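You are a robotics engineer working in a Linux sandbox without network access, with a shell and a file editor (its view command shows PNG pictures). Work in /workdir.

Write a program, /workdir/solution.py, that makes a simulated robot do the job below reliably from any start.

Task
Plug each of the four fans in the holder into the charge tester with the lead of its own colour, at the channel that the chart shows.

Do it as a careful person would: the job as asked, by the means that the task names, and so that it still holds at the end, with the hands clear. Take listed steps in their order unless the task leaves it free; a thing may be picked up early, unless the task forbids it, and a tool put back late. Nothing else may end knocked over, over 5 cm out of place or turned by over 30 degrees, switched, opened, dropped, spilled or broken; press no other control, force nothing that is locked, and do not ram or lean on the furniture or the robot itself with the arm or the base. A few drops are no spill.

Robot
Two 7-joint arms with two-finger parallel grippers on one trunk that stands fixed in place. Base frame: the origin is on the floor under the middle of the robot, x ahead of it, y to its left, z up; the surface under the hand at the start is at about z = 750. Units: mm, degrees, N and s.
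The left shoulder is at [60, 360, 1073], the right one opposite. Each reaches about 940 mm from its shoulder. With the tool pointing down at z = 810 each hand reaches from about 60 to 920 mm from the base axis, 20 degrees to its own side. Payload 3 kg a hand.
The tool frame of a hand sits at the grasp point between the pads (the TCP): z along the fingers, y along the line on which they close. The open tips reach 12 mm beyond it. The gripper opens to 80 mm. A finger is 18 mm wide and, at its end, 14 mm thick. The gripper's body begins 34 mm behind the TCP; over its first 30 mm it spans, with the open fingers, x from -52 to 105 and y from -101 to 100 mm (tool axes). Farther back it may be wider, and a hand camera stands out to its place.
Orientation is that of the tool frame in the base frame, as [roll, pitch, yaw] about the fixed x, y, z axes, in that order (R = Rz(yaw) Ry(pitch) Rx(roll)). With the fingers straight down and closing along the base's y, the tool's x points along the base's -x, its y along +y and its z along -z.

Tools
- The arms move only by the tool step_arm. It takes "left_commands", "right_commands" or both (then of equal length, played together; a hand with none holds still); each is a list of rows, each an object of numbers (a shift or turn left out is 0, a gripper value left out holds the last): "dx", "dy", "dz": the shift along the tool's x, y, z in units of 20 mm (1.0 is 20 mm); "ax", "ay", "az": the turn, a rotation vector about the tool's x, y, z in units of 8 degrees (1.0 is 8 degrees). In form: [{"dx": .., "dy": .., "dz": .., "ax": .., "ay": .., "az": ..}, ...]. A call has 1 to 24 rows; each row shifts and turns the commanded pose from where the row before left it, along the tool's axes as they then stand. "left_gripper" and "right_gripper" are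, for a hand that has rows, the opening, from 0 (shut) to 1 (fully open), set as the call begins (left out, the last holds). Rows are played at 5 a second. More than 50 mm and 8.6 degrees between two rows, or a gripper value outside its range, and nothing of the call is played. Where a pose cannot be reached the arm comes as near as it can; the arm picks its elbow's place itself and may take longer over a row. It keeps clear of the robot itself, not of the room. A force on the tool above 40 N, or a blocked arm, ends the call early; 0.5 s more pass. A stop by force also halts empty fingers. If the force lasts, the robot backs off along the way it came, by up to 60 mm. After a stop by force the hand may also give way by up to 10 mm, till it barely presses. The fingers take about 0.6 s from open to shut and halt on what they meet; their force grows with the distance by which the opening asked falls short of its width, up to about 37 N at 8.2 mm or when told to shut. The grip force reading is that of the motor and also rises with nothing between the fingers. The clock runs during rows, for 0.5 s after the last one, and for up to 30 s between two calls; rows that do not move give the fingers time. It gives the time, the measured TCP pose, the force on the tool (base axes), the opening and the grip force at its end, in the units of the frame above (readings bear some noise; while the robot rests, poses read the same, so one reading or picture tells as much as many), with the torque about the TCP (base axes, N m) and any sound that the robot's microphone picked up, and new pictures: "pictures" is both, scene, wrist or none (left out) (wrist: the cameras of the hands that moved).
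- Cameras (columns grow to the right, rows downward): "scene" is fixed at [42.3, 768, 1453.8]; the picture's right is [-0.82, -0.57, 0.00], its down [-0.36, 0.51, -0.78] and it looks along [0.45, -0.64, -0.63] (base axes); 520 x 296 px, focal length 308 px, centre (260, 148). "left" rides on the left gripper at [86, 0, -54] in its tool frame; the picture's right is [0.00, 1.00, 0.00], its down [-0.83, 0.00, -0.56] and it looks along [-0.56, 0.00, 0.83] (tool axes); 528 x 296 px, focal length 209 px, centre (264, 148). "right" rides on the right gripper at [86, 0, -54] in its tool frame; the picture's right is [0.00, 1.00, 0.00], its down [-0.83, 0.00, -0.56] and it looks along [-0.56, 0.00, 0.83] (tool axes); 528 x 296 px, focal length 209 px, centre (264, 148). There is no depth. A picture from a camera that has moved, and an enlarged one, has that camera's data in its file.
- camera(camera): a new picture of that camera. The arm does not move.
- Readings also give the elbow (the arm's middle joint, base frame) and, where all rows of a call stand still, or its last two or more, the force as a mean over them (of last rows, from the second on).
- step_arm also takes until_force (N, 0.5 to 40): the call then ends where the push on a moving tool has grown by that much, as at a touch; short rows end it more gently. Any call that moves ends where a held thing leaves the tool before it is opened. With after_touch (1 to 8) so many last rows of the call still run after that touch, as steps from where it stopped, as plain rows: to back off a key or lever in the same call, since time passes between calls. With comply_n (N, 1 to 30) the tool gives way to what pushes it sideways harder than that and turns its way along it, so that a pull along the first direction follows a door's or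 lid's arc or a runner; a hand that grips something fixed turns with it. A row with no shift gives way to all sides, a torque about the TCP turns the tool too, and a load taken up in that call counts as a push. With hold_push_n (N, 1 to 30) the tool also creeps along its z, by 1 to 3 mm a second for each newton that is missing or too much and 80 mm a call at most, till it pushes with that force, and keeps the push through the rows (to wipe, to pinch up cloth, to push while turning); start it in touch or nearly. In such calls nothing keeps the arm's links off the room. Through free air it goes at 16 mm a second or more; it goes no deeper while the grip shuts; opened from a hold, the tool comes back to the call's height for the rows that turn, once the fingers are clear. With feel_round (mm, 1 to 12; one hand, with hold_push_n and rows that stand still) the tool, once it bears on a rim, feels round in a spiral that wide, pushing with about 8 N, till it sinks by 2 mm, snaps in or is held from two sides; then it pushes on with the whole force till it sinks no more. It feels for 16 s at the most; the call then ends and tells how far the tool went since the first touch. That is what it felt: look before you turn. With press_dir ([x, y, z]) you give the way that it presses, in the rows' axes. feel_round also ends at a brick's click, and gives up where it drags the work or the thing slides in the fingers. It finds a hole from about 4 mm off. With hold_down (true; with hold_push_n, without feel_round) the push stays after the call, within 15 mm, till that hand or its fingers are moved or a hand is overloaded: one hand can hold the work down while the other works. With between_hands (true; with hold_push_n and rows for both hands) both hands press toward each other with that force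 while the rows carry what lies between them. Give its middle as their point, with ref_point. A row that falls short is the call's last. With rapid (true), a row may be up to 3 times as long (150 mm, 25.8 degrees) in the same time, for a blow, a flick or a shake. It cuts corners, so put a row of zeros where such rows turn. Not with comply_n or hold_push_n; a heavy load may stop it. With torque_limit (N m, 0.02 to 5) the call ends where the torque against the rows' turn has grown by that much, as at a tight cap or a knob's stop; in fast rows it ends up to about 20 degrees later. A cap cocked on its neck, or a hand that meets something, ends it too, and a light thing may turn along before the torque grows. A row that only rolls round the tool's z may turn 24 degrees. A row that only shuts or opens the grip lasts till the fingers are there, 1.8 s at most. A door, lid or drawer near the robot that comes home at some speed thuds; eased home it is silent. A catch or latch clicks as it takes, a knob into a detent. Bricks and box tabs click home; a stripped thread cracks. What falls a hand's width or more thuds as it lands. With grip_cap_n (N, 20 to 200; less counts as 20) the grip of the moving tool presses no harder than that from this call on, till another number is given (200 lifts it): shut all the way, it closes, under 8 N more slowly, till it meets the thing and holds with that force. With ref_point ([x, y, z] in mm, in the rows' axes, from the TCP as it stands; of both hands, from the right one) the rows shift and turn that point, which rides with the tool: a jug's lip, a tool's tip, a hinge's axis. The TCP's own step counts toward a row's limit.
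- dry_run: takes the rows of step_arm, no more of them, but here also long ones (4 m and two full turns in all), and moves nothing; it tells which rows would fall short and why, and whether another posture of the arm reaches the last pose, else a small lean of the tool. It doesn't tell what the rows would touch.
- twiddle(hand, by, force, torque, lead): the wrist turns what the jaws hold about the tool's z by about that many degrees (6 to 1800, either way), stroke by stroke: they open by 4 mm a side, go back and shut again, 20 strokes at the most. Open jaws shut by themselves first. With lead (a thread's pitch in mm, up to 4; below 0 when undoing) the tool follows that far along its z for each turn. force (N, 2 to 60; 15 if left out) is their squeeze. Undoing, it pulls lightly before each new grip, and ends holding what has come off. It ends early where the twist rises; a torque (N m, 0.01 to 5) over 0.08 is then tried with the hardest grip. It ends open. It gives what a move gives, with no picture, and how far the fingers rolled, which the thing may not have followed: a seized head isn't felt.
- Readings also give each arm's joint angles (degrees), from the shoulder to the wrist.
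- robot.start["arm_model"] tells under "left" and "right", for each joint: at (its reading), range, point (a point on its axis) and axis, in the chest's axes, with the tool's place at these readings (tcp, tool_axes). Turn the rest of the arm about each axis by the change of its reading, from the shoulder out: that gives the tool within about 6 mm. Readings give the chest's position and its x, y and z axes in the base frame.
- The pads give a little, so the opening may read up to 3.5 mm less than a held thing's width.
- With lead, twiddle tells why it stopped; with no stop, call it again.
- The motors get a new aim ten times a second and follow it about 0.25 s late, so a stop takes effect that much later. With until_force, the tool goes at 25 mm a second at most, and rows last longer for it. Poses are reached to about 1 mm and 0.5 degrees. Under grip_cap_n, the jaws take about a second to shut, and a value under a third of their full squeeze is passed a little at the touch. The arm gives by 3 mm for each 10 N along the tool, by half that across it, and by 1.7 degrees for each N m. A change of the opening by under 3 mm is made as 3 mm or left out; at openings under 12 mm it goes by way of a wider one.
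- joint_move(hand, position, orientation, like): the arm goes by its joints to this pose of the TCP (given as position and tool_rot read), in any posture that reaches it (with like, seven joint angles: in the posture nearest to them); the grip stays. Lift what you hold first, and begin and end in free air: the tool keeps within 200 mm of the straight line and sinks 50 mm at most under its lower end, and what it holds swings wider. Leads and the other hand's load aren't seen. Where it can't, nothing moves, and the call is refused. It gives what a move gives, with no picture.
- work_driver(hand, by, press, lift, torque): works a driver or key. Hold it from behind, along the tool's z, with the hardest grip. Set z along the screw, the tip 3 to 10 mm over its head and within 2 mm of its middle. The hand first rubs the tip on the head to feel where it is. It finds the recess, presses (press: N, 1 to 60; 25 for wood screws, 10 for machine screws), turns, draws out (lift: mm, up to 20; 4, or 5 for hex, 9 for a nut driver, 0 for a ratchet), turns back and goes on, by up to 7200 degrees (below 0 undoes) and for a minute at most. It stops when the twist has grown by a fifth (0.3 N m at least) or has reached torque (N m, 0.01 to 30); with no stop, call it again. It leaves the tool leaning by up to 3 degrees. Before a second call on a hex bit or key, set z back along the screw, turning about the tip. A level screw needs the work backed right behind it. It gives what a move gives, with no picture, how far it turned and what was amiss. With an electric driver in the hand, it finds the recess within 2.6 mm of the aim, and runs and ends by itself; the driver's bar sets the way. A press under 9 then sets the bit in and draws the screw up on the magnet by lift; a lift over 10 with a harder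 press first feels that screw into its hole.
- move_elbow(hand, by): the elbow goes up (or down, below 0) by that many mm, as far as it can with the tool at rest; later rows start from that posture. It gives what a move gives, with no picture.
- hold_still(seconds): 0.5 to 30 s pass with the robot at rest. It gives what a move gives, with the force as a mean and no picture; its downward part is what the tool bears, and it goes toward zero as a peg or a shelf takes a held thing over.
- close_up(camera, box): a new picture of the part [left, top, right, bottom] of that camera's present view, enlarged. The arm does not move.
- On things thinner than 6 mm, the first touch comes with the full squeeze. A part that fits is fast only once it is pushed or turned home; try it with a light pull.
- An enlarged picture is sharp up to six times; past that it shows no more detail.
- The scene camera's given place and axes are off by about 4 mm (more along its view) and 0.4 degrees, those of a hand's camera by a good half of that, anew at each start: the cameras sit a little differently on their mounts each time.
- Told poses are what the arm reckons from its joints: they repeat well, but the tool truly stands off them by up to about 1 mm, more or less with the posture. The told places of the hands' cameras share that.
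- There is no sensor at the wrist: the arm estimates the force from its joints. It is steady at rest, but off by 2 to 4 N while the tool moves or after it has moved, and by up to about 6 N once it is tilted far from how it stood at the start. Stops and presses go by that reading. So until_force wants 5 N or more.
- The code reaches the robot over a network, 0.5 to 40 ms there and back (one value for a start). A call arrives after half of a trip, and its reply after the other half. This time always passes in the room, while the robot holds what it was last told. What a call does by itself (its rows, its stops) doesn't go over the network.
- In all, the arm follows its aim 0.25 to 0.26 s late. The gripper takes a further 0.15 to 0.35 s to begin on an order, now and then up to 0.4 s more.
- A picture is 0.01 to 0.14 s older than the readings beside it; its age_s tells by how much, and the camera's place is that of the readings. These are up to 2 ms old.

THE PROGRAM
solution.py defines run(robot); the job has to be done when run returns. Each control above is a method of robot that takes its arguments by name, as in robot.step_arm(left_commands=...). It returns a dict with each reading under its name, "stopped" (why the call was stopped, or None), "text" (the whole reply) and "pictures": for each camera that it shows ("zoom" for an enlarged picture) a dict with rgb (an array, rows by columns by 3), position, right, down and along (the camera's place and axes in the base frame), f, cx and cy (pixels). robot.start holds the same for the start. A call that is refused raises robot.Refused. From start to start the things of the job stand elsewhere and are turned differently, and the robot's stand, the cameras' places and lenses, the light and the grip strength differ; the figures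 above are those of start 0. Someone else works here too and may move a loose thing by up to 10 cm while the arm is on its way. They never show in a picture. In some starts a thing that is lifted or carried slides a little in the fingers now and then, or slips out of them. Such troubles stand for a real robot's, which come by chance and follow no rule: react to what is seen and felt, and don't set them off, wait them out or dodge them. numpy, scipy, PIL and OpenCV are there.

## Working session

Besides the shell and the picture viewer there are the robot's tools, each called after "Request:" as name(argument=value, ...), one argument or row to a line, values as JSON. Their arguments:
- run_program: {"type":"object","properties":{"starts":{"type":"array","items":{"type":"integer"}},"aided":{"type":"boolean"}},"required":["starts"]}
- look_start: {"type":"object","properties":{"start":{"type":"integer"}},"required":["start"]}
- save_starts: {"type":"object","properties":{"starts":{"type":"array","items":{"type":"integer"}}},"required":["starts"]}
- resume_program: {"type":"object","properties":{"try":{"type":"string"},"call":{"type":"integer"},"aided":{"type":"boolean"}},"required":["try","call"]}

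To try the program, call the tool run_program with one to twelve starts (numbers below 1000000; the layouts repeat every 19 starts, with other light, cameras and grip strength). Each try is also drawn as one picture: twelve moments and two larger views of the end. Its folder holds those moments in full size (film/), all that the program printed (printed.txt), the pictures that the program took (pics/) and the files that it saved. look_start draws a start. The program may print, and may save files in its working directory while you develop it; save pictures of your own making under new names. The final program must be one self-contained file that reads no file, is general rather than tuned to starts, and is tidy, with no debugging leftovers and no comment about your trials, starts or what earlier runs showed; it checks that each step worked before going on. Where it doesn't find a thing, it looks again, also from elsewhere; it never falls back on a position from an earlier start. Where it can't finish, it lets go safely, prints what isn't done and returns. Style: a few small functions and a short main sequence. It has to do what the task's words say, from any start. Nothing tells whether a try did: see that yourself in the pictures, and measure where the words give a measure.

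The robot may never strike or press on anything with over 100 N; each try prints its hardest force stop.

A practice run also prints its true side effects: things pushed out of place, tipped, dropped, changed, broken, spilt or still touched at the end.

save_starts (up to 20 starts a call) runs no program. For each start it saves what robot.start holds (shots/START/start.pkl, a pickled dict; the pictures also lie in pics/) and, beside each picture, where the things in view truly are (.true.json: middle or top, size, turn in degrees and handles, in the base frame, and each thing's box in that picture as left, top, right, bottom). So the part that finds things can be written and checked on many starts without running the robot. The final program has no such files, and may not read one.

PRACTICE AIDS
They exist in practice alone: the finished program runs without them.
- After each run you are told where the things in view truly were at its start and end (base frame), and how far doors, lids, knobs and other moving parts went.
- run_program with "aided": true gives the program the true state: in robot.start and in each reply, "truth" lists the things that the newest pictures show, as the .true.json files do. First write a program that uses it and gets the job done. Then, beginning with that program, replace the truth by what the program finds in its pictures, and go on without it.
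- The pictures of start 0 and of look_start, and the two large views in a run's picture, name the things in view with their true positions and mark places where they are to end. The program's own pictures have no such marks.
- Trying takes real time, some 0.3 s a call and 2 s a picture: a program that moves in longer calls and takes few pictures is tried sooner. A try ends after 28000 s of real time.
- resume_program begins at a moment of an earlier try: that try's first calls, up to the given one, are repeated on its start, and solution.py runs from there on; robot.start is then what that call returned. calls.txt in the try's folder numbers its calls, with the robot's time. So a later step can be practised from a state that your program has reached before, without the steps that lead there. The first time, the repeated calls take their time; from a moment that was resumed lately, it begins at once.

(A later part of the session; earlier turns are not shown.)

View /workdir/tmp/sheet0.png

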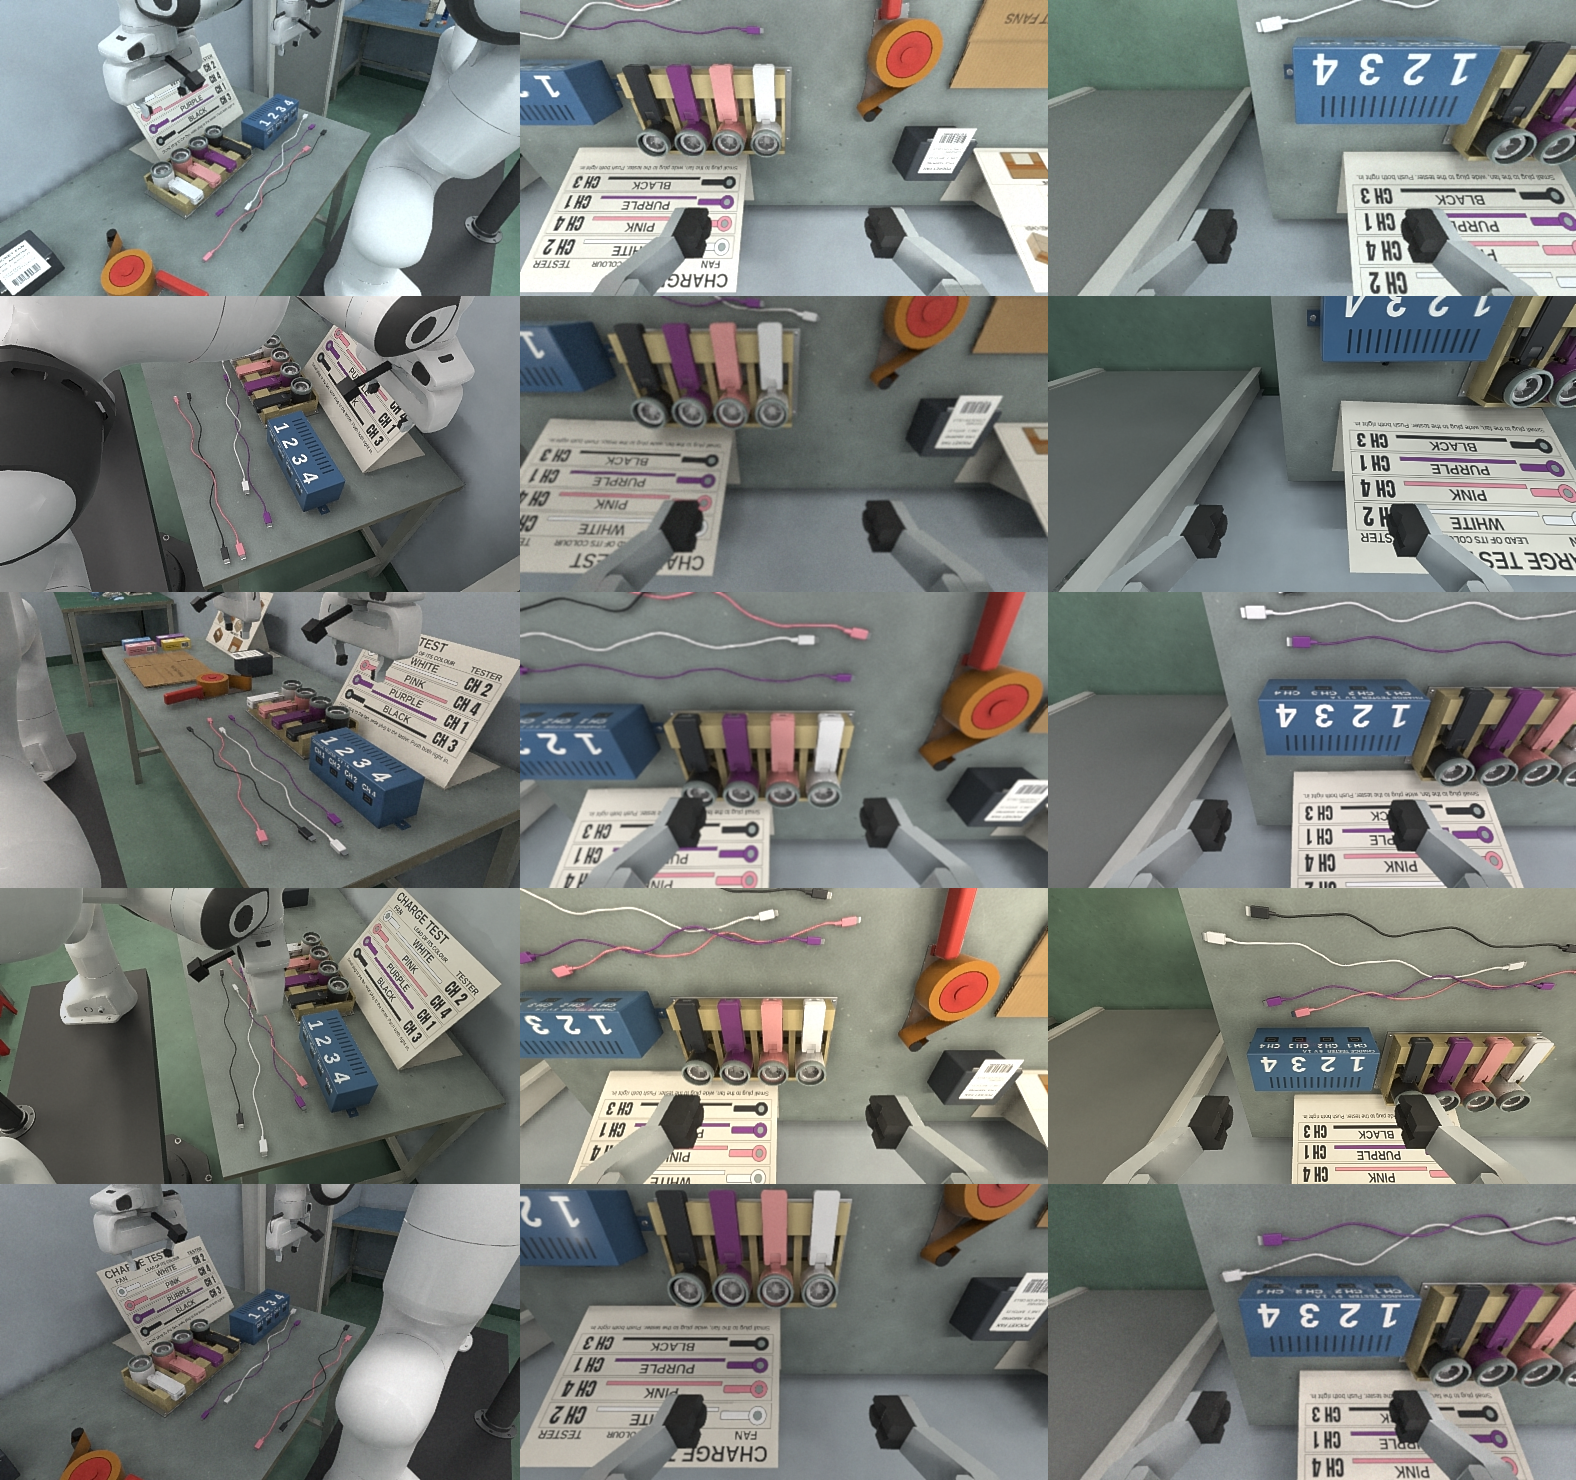

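View /workdir/tmp/sheet1.png

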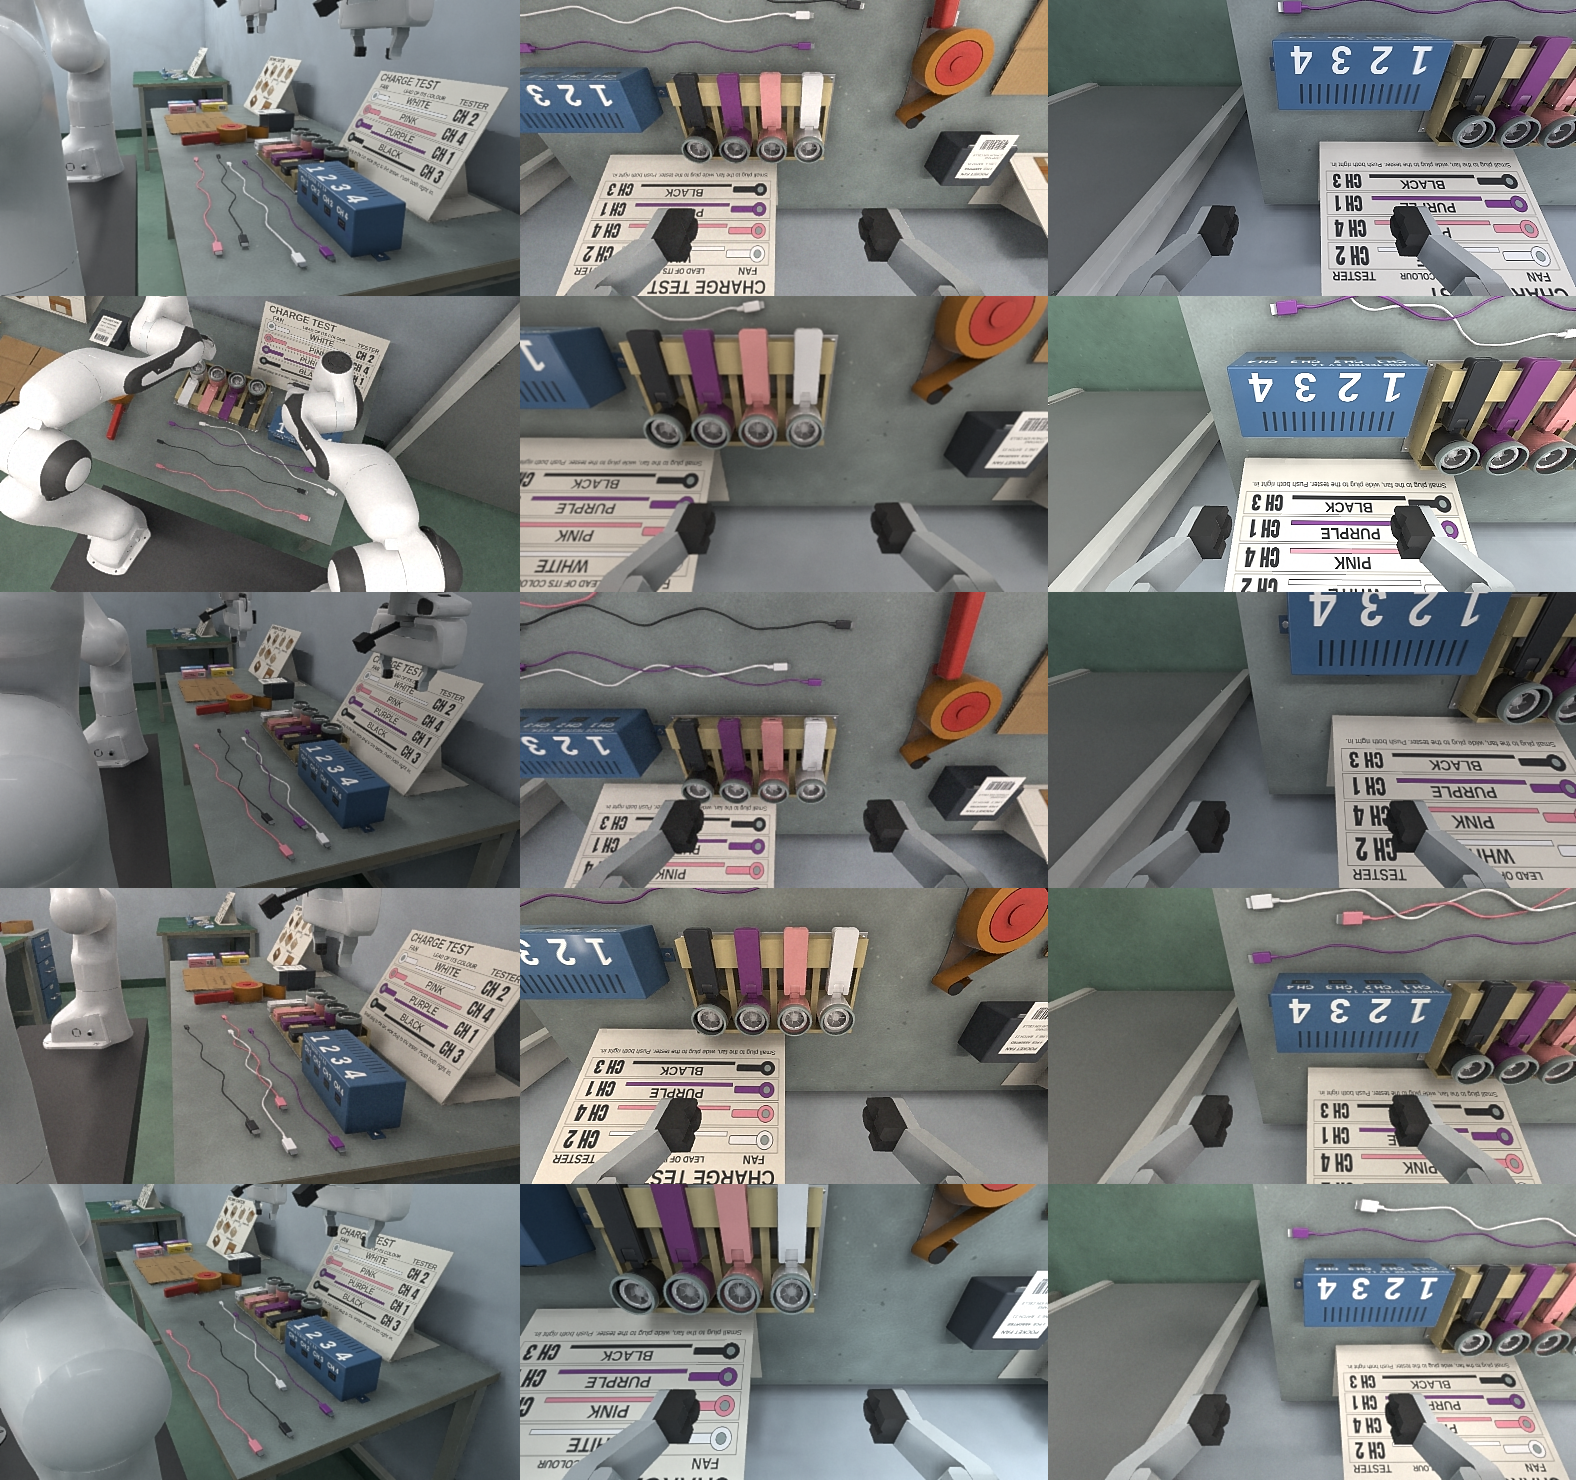

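View /workdir/tmp/sheet2.png

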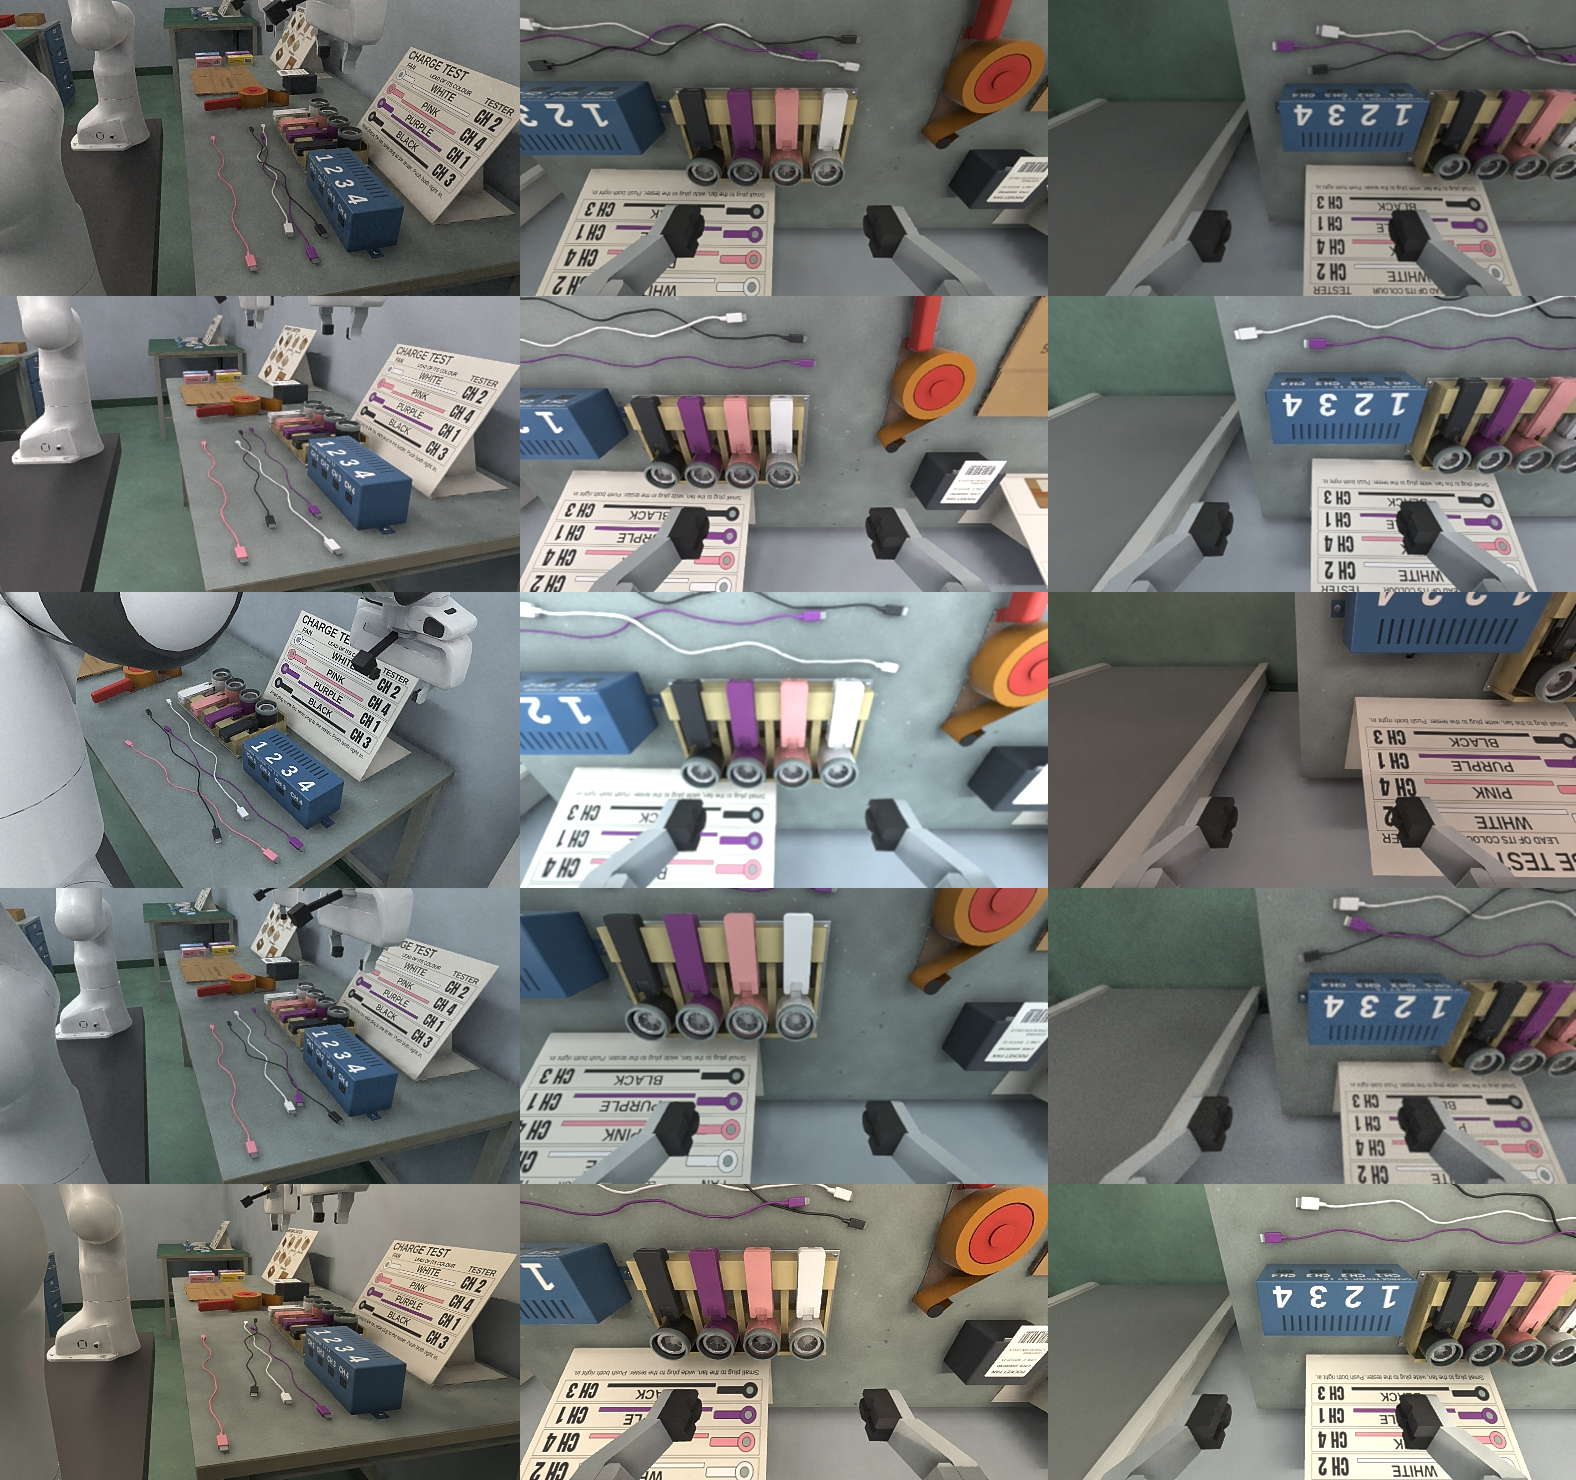

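View /workdir/tmp/sheet3.png

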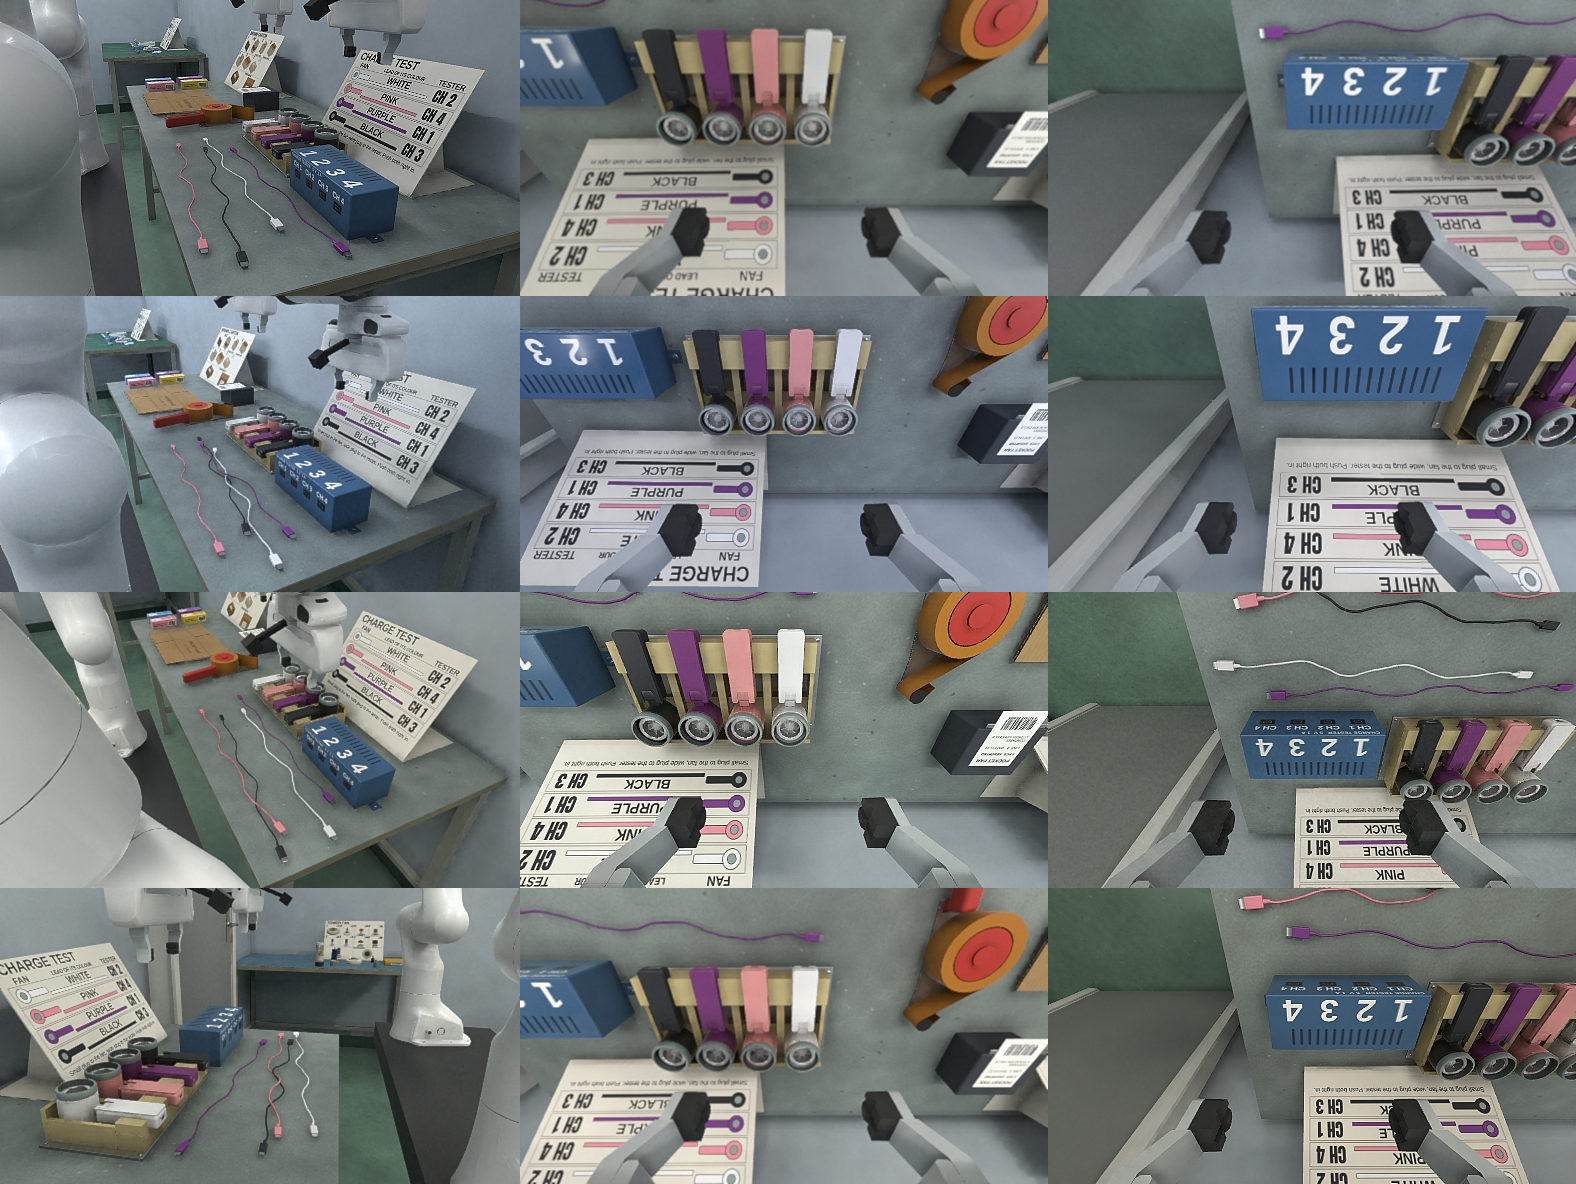

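```bash
cd /workdir; cat > tr.py <<'E'
import json,pickle
for s in range(19):
    T={t['name']:t for t in json.load(open(f'shots/{s}/pics/000_left.true.json'))['things']}
    d=pickle.load(open(f'shots/{s}/start.pkl','rb'))
    print(s,'chest',d['chest position'],d['chest axes'][0],'L',d['left_position'],'R',d['right_position'],'f',d['pictures']['left']['f'],d['pictures']['right']['f'])
    print('   fans',[(c,[int(x) for x in T[c+' test fan']['centre']],T[c+' test fan']['yaw']) for c in ('white','pink','purple','black')])
    for k in ('small','wide'):
        print('   ',k,[([int(x) for x in T[f'{k} {c} plug']['centre']],int(T[f'{k} {c} plug']['yaw'])) for c in ('white','pink','purple','black')])
    print([k for k in T if 'plug' not in k and 'fan' not in k and 'lead' not in k]) if len(T)!=16 else None
E
python3 tr.py
```

```text
0 chest [-0.1, -0.0, 1072.9] [1.0, 0.0004, 0.0] L [511.6, 427.9, 1131.7] R [554.7, -144.2, 1047.2] f 209.4 209.4
   fans [('white', [598, 390, 804], -180.0), ('pink', [598, 314, 804], -180.0), ('purple', [598, 238, 804], -180.0), ('black', [598, 162, 804], -180.0)]
    small [([405, 312, 754], 8), ([394, 496, 754], -2), ([459, 374, 754], -2), ([372, 376, 754], 3)]
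    wide [([495, -208, 754], -170), ([391, -25, 755], 171), ([438, -157, 754], 178), ([384, -150, 754], -178)]
1 chest [-0.1, -0.0, 1072.9] [1.0, 0.0004, 0.0] L [564.5, 361.7, 1130.8] R [620.6, -236.9, 1104.4] f 209.4 209.4
   fans [('white', [598, 340, 804], -180.0), ('pink', [598, 264, 804], -180.0), ('purple', [598, 188, 804], -180.0), ('black', [598, 112, 804], -180.0)]
    small [([504, 411, 754], -11), ([309, 271, 754], 3), ([484, 314, 754], -5), ([350, 274, 754], -6)]
    wide [([403, -106, 754], 170), ([336, -258, 754], 178), ([421, -208, 754], 173), ([300, -254, 754], 175)]
2 chest [-0.1, 0.0, 1073.0] [1.0, 0.0004, 0.0] L [544.3, 265.8, 1033.6] R [581.7, -146.4, 1053.0] f 209.4 209.4
   fans [('white', [698, 340, 804], -180.0), ('pink', [698, 264, 804], -180.0), ('purple', [698, 188, 804], -180.0), ('black', [698, 112, 804], -180.0)]
    small [([508, 302, 754], 1), ([500, 378, 754], -10), ([563, 366, 754], -1), ([429, 350, 754], 5)]
    wide [([513, -230, 754], -179), ([403, -145, 754], 170), ([551, -165, 754], 179), ([481, -174, 754], -174)]
3 chest [-0.0, -0.1, 1073.1] [1.0, 0.0, 0.0] L [487.0, 336.4, 1086.0] R [407.9, -51.5, 1076.2] f 209.4 209.4
   fans [('white', [648, 390, 804], -180.0), ('pink', [648, 314, 804], -180.0), ('purple', [648, 238, 804], -180.0), ('black', [648, 162, 804], -180.0)]
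    small [([431, 311, 754], 12), ([440, 444, 754], 8), ([470, 390, 754], -3), ([404, 393, 754], -6)]
    wide [([384, -213, 754], 171), ([523, -75, 754], -166), ([499, -130, 754], -168), ([348, -136, 754], 174)]
4 chest [0.0, 0.1, 1072.9] [1.0, 0.0004, 0.0] L [593.8, 331.3, 1116.0] R [479.5, -75.0, 1032.4] f 209.4 209.4
   fans [('white', [598, 390, 804], -180.0), ('pink', [598, 314, 804], -180.0), ('purple', [598, 238, 804], -180.0), ('black', [598, 162, 804], -180.0)]
    small [([428, 311, 754], 3), ([284, 380, 754], 2), ([444, 384, 754], 7), ([263, 308, 754], -2)]
    wide [([509, -206, 754], -170), ([264, -144, 754], 178), ([455, -135, 754], -177), ([293, -207, 754], -178)]
5 chest [0.0, -0.1, 1072.9] [1.0, 0.0, 0.0] L [493.0, 236.0, 1130.0] R [560.8, -214.5, 1087.5] f 209.4 209.4
   fans [('white', [598, 290, 804], -180.0), ('pink', [598, 214, 804], -180.0), ('purple', [598, 138, 804], -180.0), ('black', [598, 62, 804], -180.0)]Traceback (most recent call last):
  File "/workdir/tr.py", line 8, in <module>
    print('   ',k,[([int(x) for x in T[f'{k} {c} plug']['centre']],int(T[f'{k} {c} plug']['yaw'])) for c in ('white','pink','purple','black')])
                                     ~^^^^^^^^^^^^^^^^^
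KeyError: 'small pink plug'
```

```bash
cd /workdir; cat > tr.py <<'E'
import json,pickle
for s in range(19):
    T={}
    for cam in ('left','right','scene'):
        T.update({t['name']:t for t in json.load(open(f'shots/{s}/pics/000_{cam}.true.json'))['things']})
    d=pickle.load(open(f'shots/{s}/start.pkl','rb'))
    print(s,'L',d['left_position'],'R',d['right_position'],'f',d['pictures']['left']['f'],d['pictures']['right']['f'],'fan',T['white test fan']['centre'],T['white test fan']['yaw'])
    for k in ('small','wide'):
        print('   ',k,[([int(x) for x in T[f'{k} {c} plug']['centre']],int(T[f'{k} {c} plug']['yaw'])) if f'{k} {c} plug' in T else None for c in ('white','pink','purple','black')])
    print([k for k in T if 'plug' not in k and 'fan' not in k and 'lead' not in k]) if len(T)!=16 else None
E
python3 tr.py
```

```text
0 L [511.6, 427.9, 1131.7] R [554.7, -144.2, 1047.2] f 209.4 209.4 fan [598.0, 390.0, 804.0] -180.0
    small [([405, 312, 754], 8), ([394, 496, 754], -2), ([459, 374, 754], -2), ([372, 376, 754], 3)]
    wide [([495, -208, 754], -170), ([391, -25, 755], 171), ([438, -157, 754], 178), ([384, -150, 754], -178)]
1 L [564.5, 361.7, 1130.8] R [620.6, -236.9, 1104.4] f 209.4 209.4 fan [598.0, 340.0, 804.0] -180.0
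    small [([504, 411, 754], -11), ([309, 271, 754], 3), ([484, 314, 754], -5), ([350, 274, 754], -6)]
    wide [([403, -106, 754], 170), ([336, -258, 754], 178), ([421, -208, 754], 173), ([300, -254, 754], 175)]
2 L [544.3, 265.8, 1033.6] R [581.7, -146.4, 1053.0] f 209.4 209.4 fan [698.0, 340.0, 804.0] -180.0
    small [([508, 302, 754], 1), ([500, 378, 754], -10), ([563, 366, 754], -1), ([429, 350, 754], 5)]
    wide [([513, -230, 754], -179), ([403, -145, 754], 170), ([551, -165, 754], 179), ([481, -174, 754], -174)]
3 L [487.0, 336.4, 1086.0] R [407.9, -51.5, 1076.2] f 209.4 209.4 fan [648.0, 390.0, 804.0] -180.0
    small [([431, 311, 754], 12), ([440, 444, 754], 8), ([470, 390, 754], -3), ([404, 393, 754], -6)]
    wide [([384, -213, 754], 171), ([523, -75, 754], -166), ([499, -130, 754], -168), ([348, -136, 754], 174)]
4 L [593.8, 331.3, 1116.0] R [479.5, -75.0, 1032.4] f 209.4 209.4 fan [598.0, 390.0, 804.0] -180.0
    small [([428, 311, 754], 3), ([284, 380, 754], 2), ([444, 384, 754], 7), ([263, 308, 754], -2)]
    wide [([509, -206, 754], -170), ([264, -144, 754], 178), ([455, -135, 754], -177), ([293, -207, 754], -178)]
5 L [493.0, 236.0, 1130.0] R [560.8, -214.5, 1087.5] f 209.4 209.4 fan [598.0, 290.0, 804.0] -180.0
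    small [([424, 274, 754], 0), None, ([472, 280, 754], 0), ([409, 359, 754], -6)]
    wide [([422, -257, 754], 180), ([300, -184, 754], 176), ([475, -252, 754], -180), ([350, -169, 754], 174)]
6 L [566.1, 310.0, 1069.3] R [533.2, -118.6, 1041.2] f 209.4 209.4 fan [598.0, 340.0, 804.0] -180.0
    small [([484, 262, 754], 9), ([288, 340, 754], 0), ([448, 365, 754], 0), ([370, 375, 754], 0)]
    wide [([404, -252, 754], 171), ([291, -192, 754], -180), ([454, -157, 754], -175), ([373, -156, 754], -180)]
7 L [418.5, 334.2, 1066.5] R [615.0, -144.9, 1053.9] f 209.4 209.4 fan [598.0, 390.0, 804.0] -180.0
    small [([431, 332, 754], 2), None, ([458, 393, 754], -2), ([367, 429, 754], -2)]
    wide [([456, -192, 754], -177), ([376, -203, 754], -169), ([434, -131, 754], -170), ([373, -97, 754], -167)]
8 L [551.2, 244.1, 1105.2] R [488.6, -165.8, 1040.4] f 209.4 209.4 fan [598.0, 340.0, 804.0] -180.0
    small [None, None, None, None]
    wide [([412, -237, 754], -175), ([431, -111, 754], -178), ([486, -247, 754], -176), ([366, -174, 754], -170)]
['wiring chart']
9 L [611.1, 328.1, 1060.8] R [490.5, -207.5, 1104.3] f 209.4 209.4 fan [598.0, 340.0, 804.0] -180.0
    small [None, None, None, None]
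    wide [([424, -114, 754], 174), ([291, -258, 754], -177), ([465, -230, 754], 179), ([362, -241, 754], 180)]
['wiring chart', 'red tape gun']
10 L [485.1, 209.4, 1069.7] R [473.7, -218.3, 1099.0] f 209.4 209.4 fan [598.0, 290.0, 804.0] -180.0
    small [([485, 327, 754], -9), None, ([467, 256, 754], -8), ([444, 315, 754], -1)]
    wide [([423, -191, 754], 173), ([334, -263, 754], -178), ([445, -267, 754], 179), ([484, -207, 754], -175)]
11 L [568.1, 345.6, 1075.3] R [585.4, -150.9, 1085.8] f 209.4 209.4 fan [698.0, 340.0, 804.0] -180.0
    small [([499, 271, 754], 3), None, ([565, 386, 754], 0), ([528, 367, 754], -3)]
    wide [([547, -259, 754], -175), ([399, -241, 754], 179), ([562, -146, 754], 180), ([470, -159, 754], 174)]
12 L [499.9, 250.8, 1031.4] R [633.1, -271.0, 1091.2] f 209.4 209.4 fan [598.0, 340.0, 804.0] -180.0
    small [([504, 416, 754], -9), ([321, 292, 754], 10), ([435, 291, 754], 3), ([428, 401, 754], -5)]
    wide [([427, -105, 754], 176), ([409, -230, 754], -171), ([469, -238, 754], -176), ([348, -120, 754], 160)]
13 L [624.9, 269.2, 1060.3] R [524.9, -262.9, 1078.3] f 209.4 209.4 fan [648.0, 290.0, 804.0] -180.0
    small [None, None, ([531, 330, 754], -4), None]
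    wide [([455, -214, 754], 179), ([348, -303, 754], 178), ([482, -195, 755], 164), ([532, -269, 754], -169)]
['red tape gun', 'wiring chart']
14 L [525.9, 398.9, 1051.8] R [484.1, -35.7, 1083.7] f 209.4 209.4 fan [598.0, 440.0, 804.0] -180.0
    small [([448, 487, 754], -14), None, ([456, 422, 754], 5), ([485, 514, 754], -13)]
    wide [([417, -44, 754], 176), ([279, -160, 754], 178), ([466, -106, 754], -179), ([364, 0, 754], 166)]
15 L [571.4, 292.6, 1080.9] R [538.4, -182.9, 1068.2] f 209.4 209.4 fan [598.0, 340.0, 804.0] -180.0
    small [None, None, None, None]
    wide [([415, -135, 754], -179), ([269, -155, 754], 174), ([486, -245, 754], -177), ([320, -212, 754], 173)]
['wiring chart', 'red tape gun']
16 L [558.1, 185.1, 1118.6] R [590.7, -206.3, 1032.2] f 209.4 209.4 fan [598.0, 290.0, 804.0] -180.0
    small [None, None, None, None]
    wide [([368, -296, 754], 174), ([287, -217, 754], 175), ([433, -233, 754], -179), ([359, -182, 754], 165)]
['wiring chart']
17 L [561.4, 378.7, 1070.0] R [407.9, -48.4, 1074.0] f 209.4 209.4 fan [598.0, 390.0, 804.0] -180.0
    small [([440, 327, 754], -2), None, ([463, 413, 754], 1), ([363, 324, 754], -6)]
    wide [([422, -204, 754], 178), ([330, -149, 754], -171), ([477, -119, 754], -179), ([303, -204, 754], 174)]
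18 L [557.6, 309.3, 1054.1] R [528.7, -153.4, 1064.8] f 209.4 209.4 fan [648.0, 340.0, 804.0] -180.0
    small [([326, 264, 754], 9), ([385, 279, 754], 9), ([526, 356, 754], -4), ([401, 332, 754], 3)]
    wide [None, ([452, -242, 754], -176), ([491, -175, 754], 176), ([418, -192, 754], -179)]
```

Request:
look_start(
  start=2,
)

```text
t: 0.0
left_position: [544.3, 265.8, 1033.6]
left_tool_rot: [180.0, 0.0, -179.9]
left_force: [0.0, 0.0, 0.0]
left_wrist_torque: [0.0, 0.0, 0.0]
left_grip_width: 80.0
left_gripper_force: 0.1
left_joint angles: [5.9, -6.7, 5.0, 132.2, 0.7, 54.5, 10.5]
left_elbow: [104.1, 347.9, 1396.0]
right_position: [581.7, -146.4, 1053.0]
right_tool_rot: [-180.0, 0.0, 180.0]
right_force: [0.0, 0.0, 0.0]
right_wrist_torque: [0.0, 0.0, 0.0]
right_grip_width: 80.0
right_gripper_force: 0.1
right_joint angles: [17.5, 3.7, 4.8, 116.7, -0.4, 59.7, 22.5]
right_elbow: [156.0, -322.1, 1383.0]
chest position: [-0.1, 0.0, 1073.0]
chest axes: [[1.0, 0.0004, 0.0], [-0.0004, 1.0, 0.0], [0.0, 0.0, 1.0]]
pictures: runs/002_start2/pics/000_scene.png, runs/002_start2/pics/000_right.png, runs/002_start2/pics/000_left.png
```

```bash
cd /workdir; grep -h -A0 -o '{"name": "wiring chart"[^}]*}' shots/8/pics/*.true.json shots/13/pics/*.true.json shots/9/pics/*.true.json; grep -h -o '{"name": "red tape gun"[^}]*}' shots/13/pics/*.true.json;  ls -R runs | head; cat > base.py <<'E'
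import numpy as np, cv2, pickle
from scipy.spatial.transform import Rotation as Rot

def rpy(r): return Rot.from_euler('xyz', r, degrees=True).as_matrix()
def Rz(a): return Rot.from_euler('z', a, degrees=True).as_matrix()
def Ry(a): return Rot.from_euler('y', a, degrees=True).as_matrix()
DOWN = np.diag([-1., 1., -1.])
def ori(yaw=0., tilt=0.):
    """tilt > 0: fingers point forward (away from the camera side)"""
    return Rz(yaw) @ Ry(-tilt) @ DOWN

class Arm:
    def __init__(s, robot, side):
        s.r, s.side = robot, side
        s.take(robot.start)
    def take(s, rep):
        s.rep = rep
        s.p = np.array(rep[s.side + '_position'], float)
        s.R = rpy(rep[s.side + '_tool_rot'])
        return rep
    def rows(s, p, R, step=45., turn=8.):
        rv = Rot.from_matrix(s.R.T @ R).as_rotvec(degrees=True)
        n = int(max(1, np.ceil(np.linalg.norm(p - s.p) / step), np.ceil(np.linalg.norm(rv) / turn)))
        out, Rc = [], s.R
        for i in range(n):
            d = Rc.T @ (p - s.p) / n / 20
            a = rv / n / 8
            out.append(dict(zip(('dx','dy','dz','ax','ay','az'), map(float, (*d, *a)))))
            Rc = Rc @ Rot.from_rotvec(rv / n, degrees=True).as_matrix()
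        return out
    def go(s, p=None, R=None, grip=None, step=45., **kw):
        p = s.p if p is None else np.array(p, float)
        R = s.R if R is None else R
        rows = s.rows(p, R, step)
        if grip is not None: kw[s.side + '_gripper'] = grip
        for i in range(0, len(rows), 24):
            rep = s.take(s.r.step_arm(**{s.side + '_commands': rows[i:i+24]}, **kw))
            if rep['stopped']: print('STOP', rep['stopped']); break
        return rep
E
cat > mk.sh <<'E'
#!/bin/bash
cat base.py $1 > solution.py
E
chmod +x mk.sh
cat > e1.py <<'E'
def run(robot):
    L, R = Arm(robot,'left'), Arm(robot,'right')
    P={}
    def snap(name,cam,box=None):
        rep = robot.camera(camera=cam) if box is None else robot.close_up(camera=cam, box=box)
        P[name]=rep['pictures'][cam if box is None else 'zoom']
        print(name,{k:(v if k!='rgb' else v.shape) for k,v in P[name].items()})
        return rep
    r=L.go([470,276,900],ori(0,20)); print(r['text'])
    snap('L1','left')
    r=R.go([480,-70,900],ori(0,20)); print(r['text'])
    r=snap('R1','right'); print(r['text'])
    r=snap('R1z','right',[132,40,396,188]); print(r['text'])
    r=L.go([460,314,840],ori(0,20)); print(r['text'])
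    snap('L2','left')
    snap('L2z','left',[200,100,330,220])
    r=R.go([470,-70,840],ori(0,20)); print(r['text'])
    snap('R2','right')
    snap('R2z','right',[200,100,330,220])
    snap('S','scene')
    r=R.go([438,-157,800],ori(-90,0)); print(r['text'])
    snap('R3','right')
    snap('R3z','right',[200,100,330,220])
    r=L.go([459,374,850],ori(0,0)); print(r['text'])
    r=L.go([420,374,850],ori(90,0)); print(r['text'])
    r=L.go([420,374,800],ori(90,0)); print(r['text'])
    snap('L3','left')
    snap('L3z','left',[100,100,230,220])
    pickle.dump(P,open('P.pkl','wb'))
E
sed -i 's/R.go(\[438,-157,800\],ori(-90,0))/R.go([400,-157,860],ori(0,0)); R.go([400,-157,860],ori(-90,0)); R.go([400,-157,810],ori(-90,0))/; s/\[420,374,800\]/[400,374,830]/; s/\[420,374,850\]/[400,374,880]/; s/\[459,374,850\]/[400,374,880]/' e1.py
./mk.sh e1.py
```

```text
{"name": "wiring chart", "centre": [818.0, 36.0, 883.0], "size": [420.0, 193.0, 265.0], "yaw": -91.0, "tilt": 0, "foot_top_z": [750.0, 1015.0], "box": [12, 140, 265, 296]}
--
{"name": "wiring chart", "centre": [818.0, 36.0, 883.0], "size": [420.0, 193.0, 265.0], "yaw": -91.0, "tilt": 0, "foot_top_z": [750.0, 1015.0], "box": [259, 179, 494, 296]}
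--
{"name": "wiring chart", "centre": [818.0, 36.0, 883.0], "size": [420.0, 193.0, 265.0], "yaw": -91.0, "tilt": 0, "foot_top_z": [750.0, 1015.0], "box": [359, 42, 520, 218]}
--
{"name": "wiring chart", "centre": [869.0, 10.0, 883.0], "size": [420.0, 193.0, 265.0], "yaw": -90.0, "tilt": 0, "foot_top_z": [750.0, 1015.0], "box": [0, 145, 244, 296]}
--
{"name": "wiring chart", "centre": [869.0, 10.0, 883.0], "size": [420.0, 193.0, 265.0], "yaw": -90.0, "tilt": 0, "foot_top_z": [750.0, 1015.0], "box": [285, 174, 519, 296]}
--
{"name": "wiring chart", "centre": [869.0, 10.0, 883.0], "size": [420.0, 193.0, 265.0], "yaw": -90.0, "tilt": 0, "foot_top_z": [750.0, 1015.0], "box": [337, 50, 500, 194]}
--
{"name": "wiring chart", "centre": [812.0, 64.0, 883.0], "size": [420.0, 193.0, 265.0], "yaw": -90.0, "tilt": 0, "foot_top_z": [750.0, 1015.0], "box": [0, 124, 242, 296]}
--
{"name": "wiring chart", "centre": [812.0, 64.0, 883.0], "size": [420.0, 193.0, 265.0], "yaw": -90.0, "tilt": 0, "foot_top_z": [750.0, 1015.0], "box": [284, 160, 522, 296]}
--
{"name": "wiring chart", "centre": [812.0, 64.0, 883.0], "size": [420.0, 193.0, 265.0], "yaw": -90.0, "tilt": 0, "foot_top_z": [750.0, 1015.0], "box": [306, 40, 454, 179]}
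{"name": "red tape gun", "centre": [509.0, 524.0, 779.0], "size": [307.0, 125.0, 58.0], "yaw": 10.0, "tilt": 0, "foot_top_z": [750.0, 808.0], "handles": [[420.0, 491.0, 779.0]], "box": [388, 0, 528, 107]}
{"name": "red tape gun", "centre": [509.0, 524.0, 779.0], "size": [307.0, 125.0, 58.0], "yaw": 10.0, "tilt": 0, "foot_top_z": [750.0, 808.0], "handles": [[420.0, 491.0, 779.0]]}
{"name": "red tape gun", "centre": [509.0, 524.0, 779.0], "size": [307.0, 125.0, 58.0], "yaw": 10.0, "tilt": 0, "foot_top_z": [750.0, 808.0], "handles": [[420.0, 491.0, 779.0]], "box": [197, 85, 276, 109]}
runs:
002_start2

runs/002_start2:
pics

runs/002_start2/pics:
000_left.json
000_left.png
000_right.json
```

Request:
run_program(
  starts=[0],
  aided=true,
)

```text
start 0: the program ran to its end; ended at 20 s after 22 calls; force stops 0; side effects: none; picture: runs/003_start0/film.png
truly, at the start (base frame, mm): white lead middle [447.0, 53.0, 753.0]; small white plug middle [405.0, 312.0, 754.0], turned 8.0 degrees; wide white plug middle [495.0, -208.0, 754.0], turned -170.0 degrees; pink lead middle [401.0, 237.0, 753.0]; small pink plug middle [394.0, 496.0, 754.0], turned -2.0 degrees; wide pink plug middle [391.0, -25.0, 755.0], turned 171.0 degrees; purple lead middle [449.0, 110.0, 752.0]; small purple plug middle [459.0, 374.0, 754.0], turned -2.0 degrees; wide purple plug middle [438.0, -157.0, 754.0], turned 178.0 degrees; black lead middle [381.0, 115.0, 752.0]; small black plug middle [372.0, 376.0, 754.0], turned 3.0 degrees; wide black plug middle [384.0, -150.0, 754.0], turned -178.0 degrees; white test fan middle [598.0, 390.0, 804.0], turned -180.0 degrees; pink test fan middle [598.0, 314.0, 804.0], turned -180.0 degrees; purple test fan middle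 [598.0, 238.0, 804.0], turned -180.0 degrees; black test fan middle [598.0, 162.0, 804.0], turned -180.0 degrees
truly, at the end (base frame, mm): white lead middle [447.0, 53.0, 753.0]; small white plug middle [405.0, 312.0, 754.0], turned 8.0 degrees; wide white plug middle [495.0, -208.0, 754.0], turned -170.0 degrees; pink lead middle [401.0, 237.0, 753.0]; small pink plug middle [394.0, 496.0, 754.0], turned -2.0 degrees; purple lead middle [449.0, 110.0, 752.0]; small purple plug middle [459.0, 374.0, 754.0], turned -2.0 degrees; wide purple plug middle [438.0, -157.0, 754.0], turned 178.0 degrees; black lead middle [381.0, 115.0, 752.0]; small black plug middle [372.0, 376.0, 754.0], turned 3.0 degrees; wide black plug middle [384.0, -150.0, 754.0], turned -178.0 degrees; white test fan middle [598.0, 390.0, 804.0], turned -180.0 degrees; pink test fan middle [598.0, 314.0, 804.0], turned -180.0 degrees; purple test fan middle [598.0, 238.0, 804.0], turned -180.0 degrees; red tape gun middle [459.0, 624.0, 779.0], turned 10.0 degrees
1, -156.9, 809.8]
right_tool_rot: [179.9, -0.1, 90.3]
right_force: [-1.6, 0.0, 0.3]
right_wrist_torque: [0.03, -0.21, -0.03]
right_grip_width: 80.0
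right_gripper_force: 0.2
right_joint angles: [95.5, 20.7, -54.5, 152.7, 49.7, 22.2, 85.1]
right_elbow: [112.0, -197.9, 1351.9]
left joints allow a turn about the tool's z of: [250.0, -110.0]
chest position: [-0.3, -0.0, 1072.9]
chest axes: [[1.0, 0.0003, 0.0001], [-0.0003, 1.0, 0.0], [-0.0001, 0.0, 1.0]]
t: 18.4
left_position: [400.3, 373.7, 879.5]
left_tool_rot: [180.0, 0.1, -89.9]
left_force: [-2.1, -1.0, 0.3]
left_wrist_torque: [0.08, -0.28, 0.06]
left_grip_width: 80.0
left_gripper_force: 0.0
left_joint angles: [-125.2, 23.9, 112.9, 164.2, -43.2, 33.3, 117.7]
left_elbow: [65.0, 484.1, 1374.9]
right_position: [399.1, -157.2, 809.8]
right_tool_rot: [179.9, 0.0, 90.3]
right_force: [-1.7, 0.3, 0.4]
right_wrist_torque: [0.0, -0.22, -0.02]
right_grip_width: 80.0
right_gripper_force: 0.0
right_joint angles: [95.5, 20.7, -54.5, 152.7, 49.7, 22.2, 85.0]
right_elbow: [112.0, -197.9, 1351.9]
left joints allow a turn about the tool's z of: [340.0, -20.0]
chest position: [-0.2, 0.1, 1072.9]
chest axes: [[1.0, 0.0, 0.0001], [0.0, 1.0, -0.0001], [-0.0001, 0.0001, 1.0]]
t: 19.5
left_position: [400.1, 374.2, 830.5]
left_tool_rot: [179.8, 0.0, -90.2]
left_force: [-2.1, -2.0, 1.1]
left_wrist_torque: [0.25, -0.25, 0.21]
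left_grip_width: 80.0
left_gripper_force: 0.0
left_joint angles: [-100.0, 5.0, 92.4, 165.8, -19.3, 15.4, 100.9]
left_elbow: [137.0, 398.0, 1388.0]
right_position: [399.1, -157.4, 809.8]
right_tool_rot: [179.9, -0.1, 90.3]
right_force: [-1.3, 0.4, -0.8]
right_wrist_torque: [-0.02, -0.15, 0.04]
right_grip_width: 80.0
right_gripper_force: 0.1
right_joint angles: [95.5, 20.7, -54.5, 152.7, 49.7, 22.2, 85.0]
right_elbow: [112.0, -197.9, 1351.9]
left joints allow a turn about the tool's z of: [350.0, -20.0]
chest position: [-0.2, -0.0, 1072.9]
chest axes: [[1.0, -0.0001, 0.0001], [0.0001, 1.0, 0.0], [-0.0001, 0.0, 1.0]]
L3 {'position': array([400.2, 288.7, 884.8]), 'right': array([-1.    ,  0.002 ,  0.0044]), 'down': array([0.0042, 0.8265, 0.563 ]), 'along': array([-0.0025,  0.563 , -0.8265]), 'f': 209.4, 'cx': 264.0, 'cy': 148.0, 'age_s': 0.019, 'rgb': (296, 528, 3)}
L3z {'position': array([400.2, 288.9, 884.7]), 'right': array([-1.    ,  0.0018,  0.0044]), 'down': array([0.004 , 0.8265, 0.563 ]), 'along': array([-0.0026,  0.563 , -0.8265]), 'f': 516.5, 'cx': 508.2, 'cy': 118.4, 'age_s': 0.025, 'rgb': (296, 528, 3)}
```

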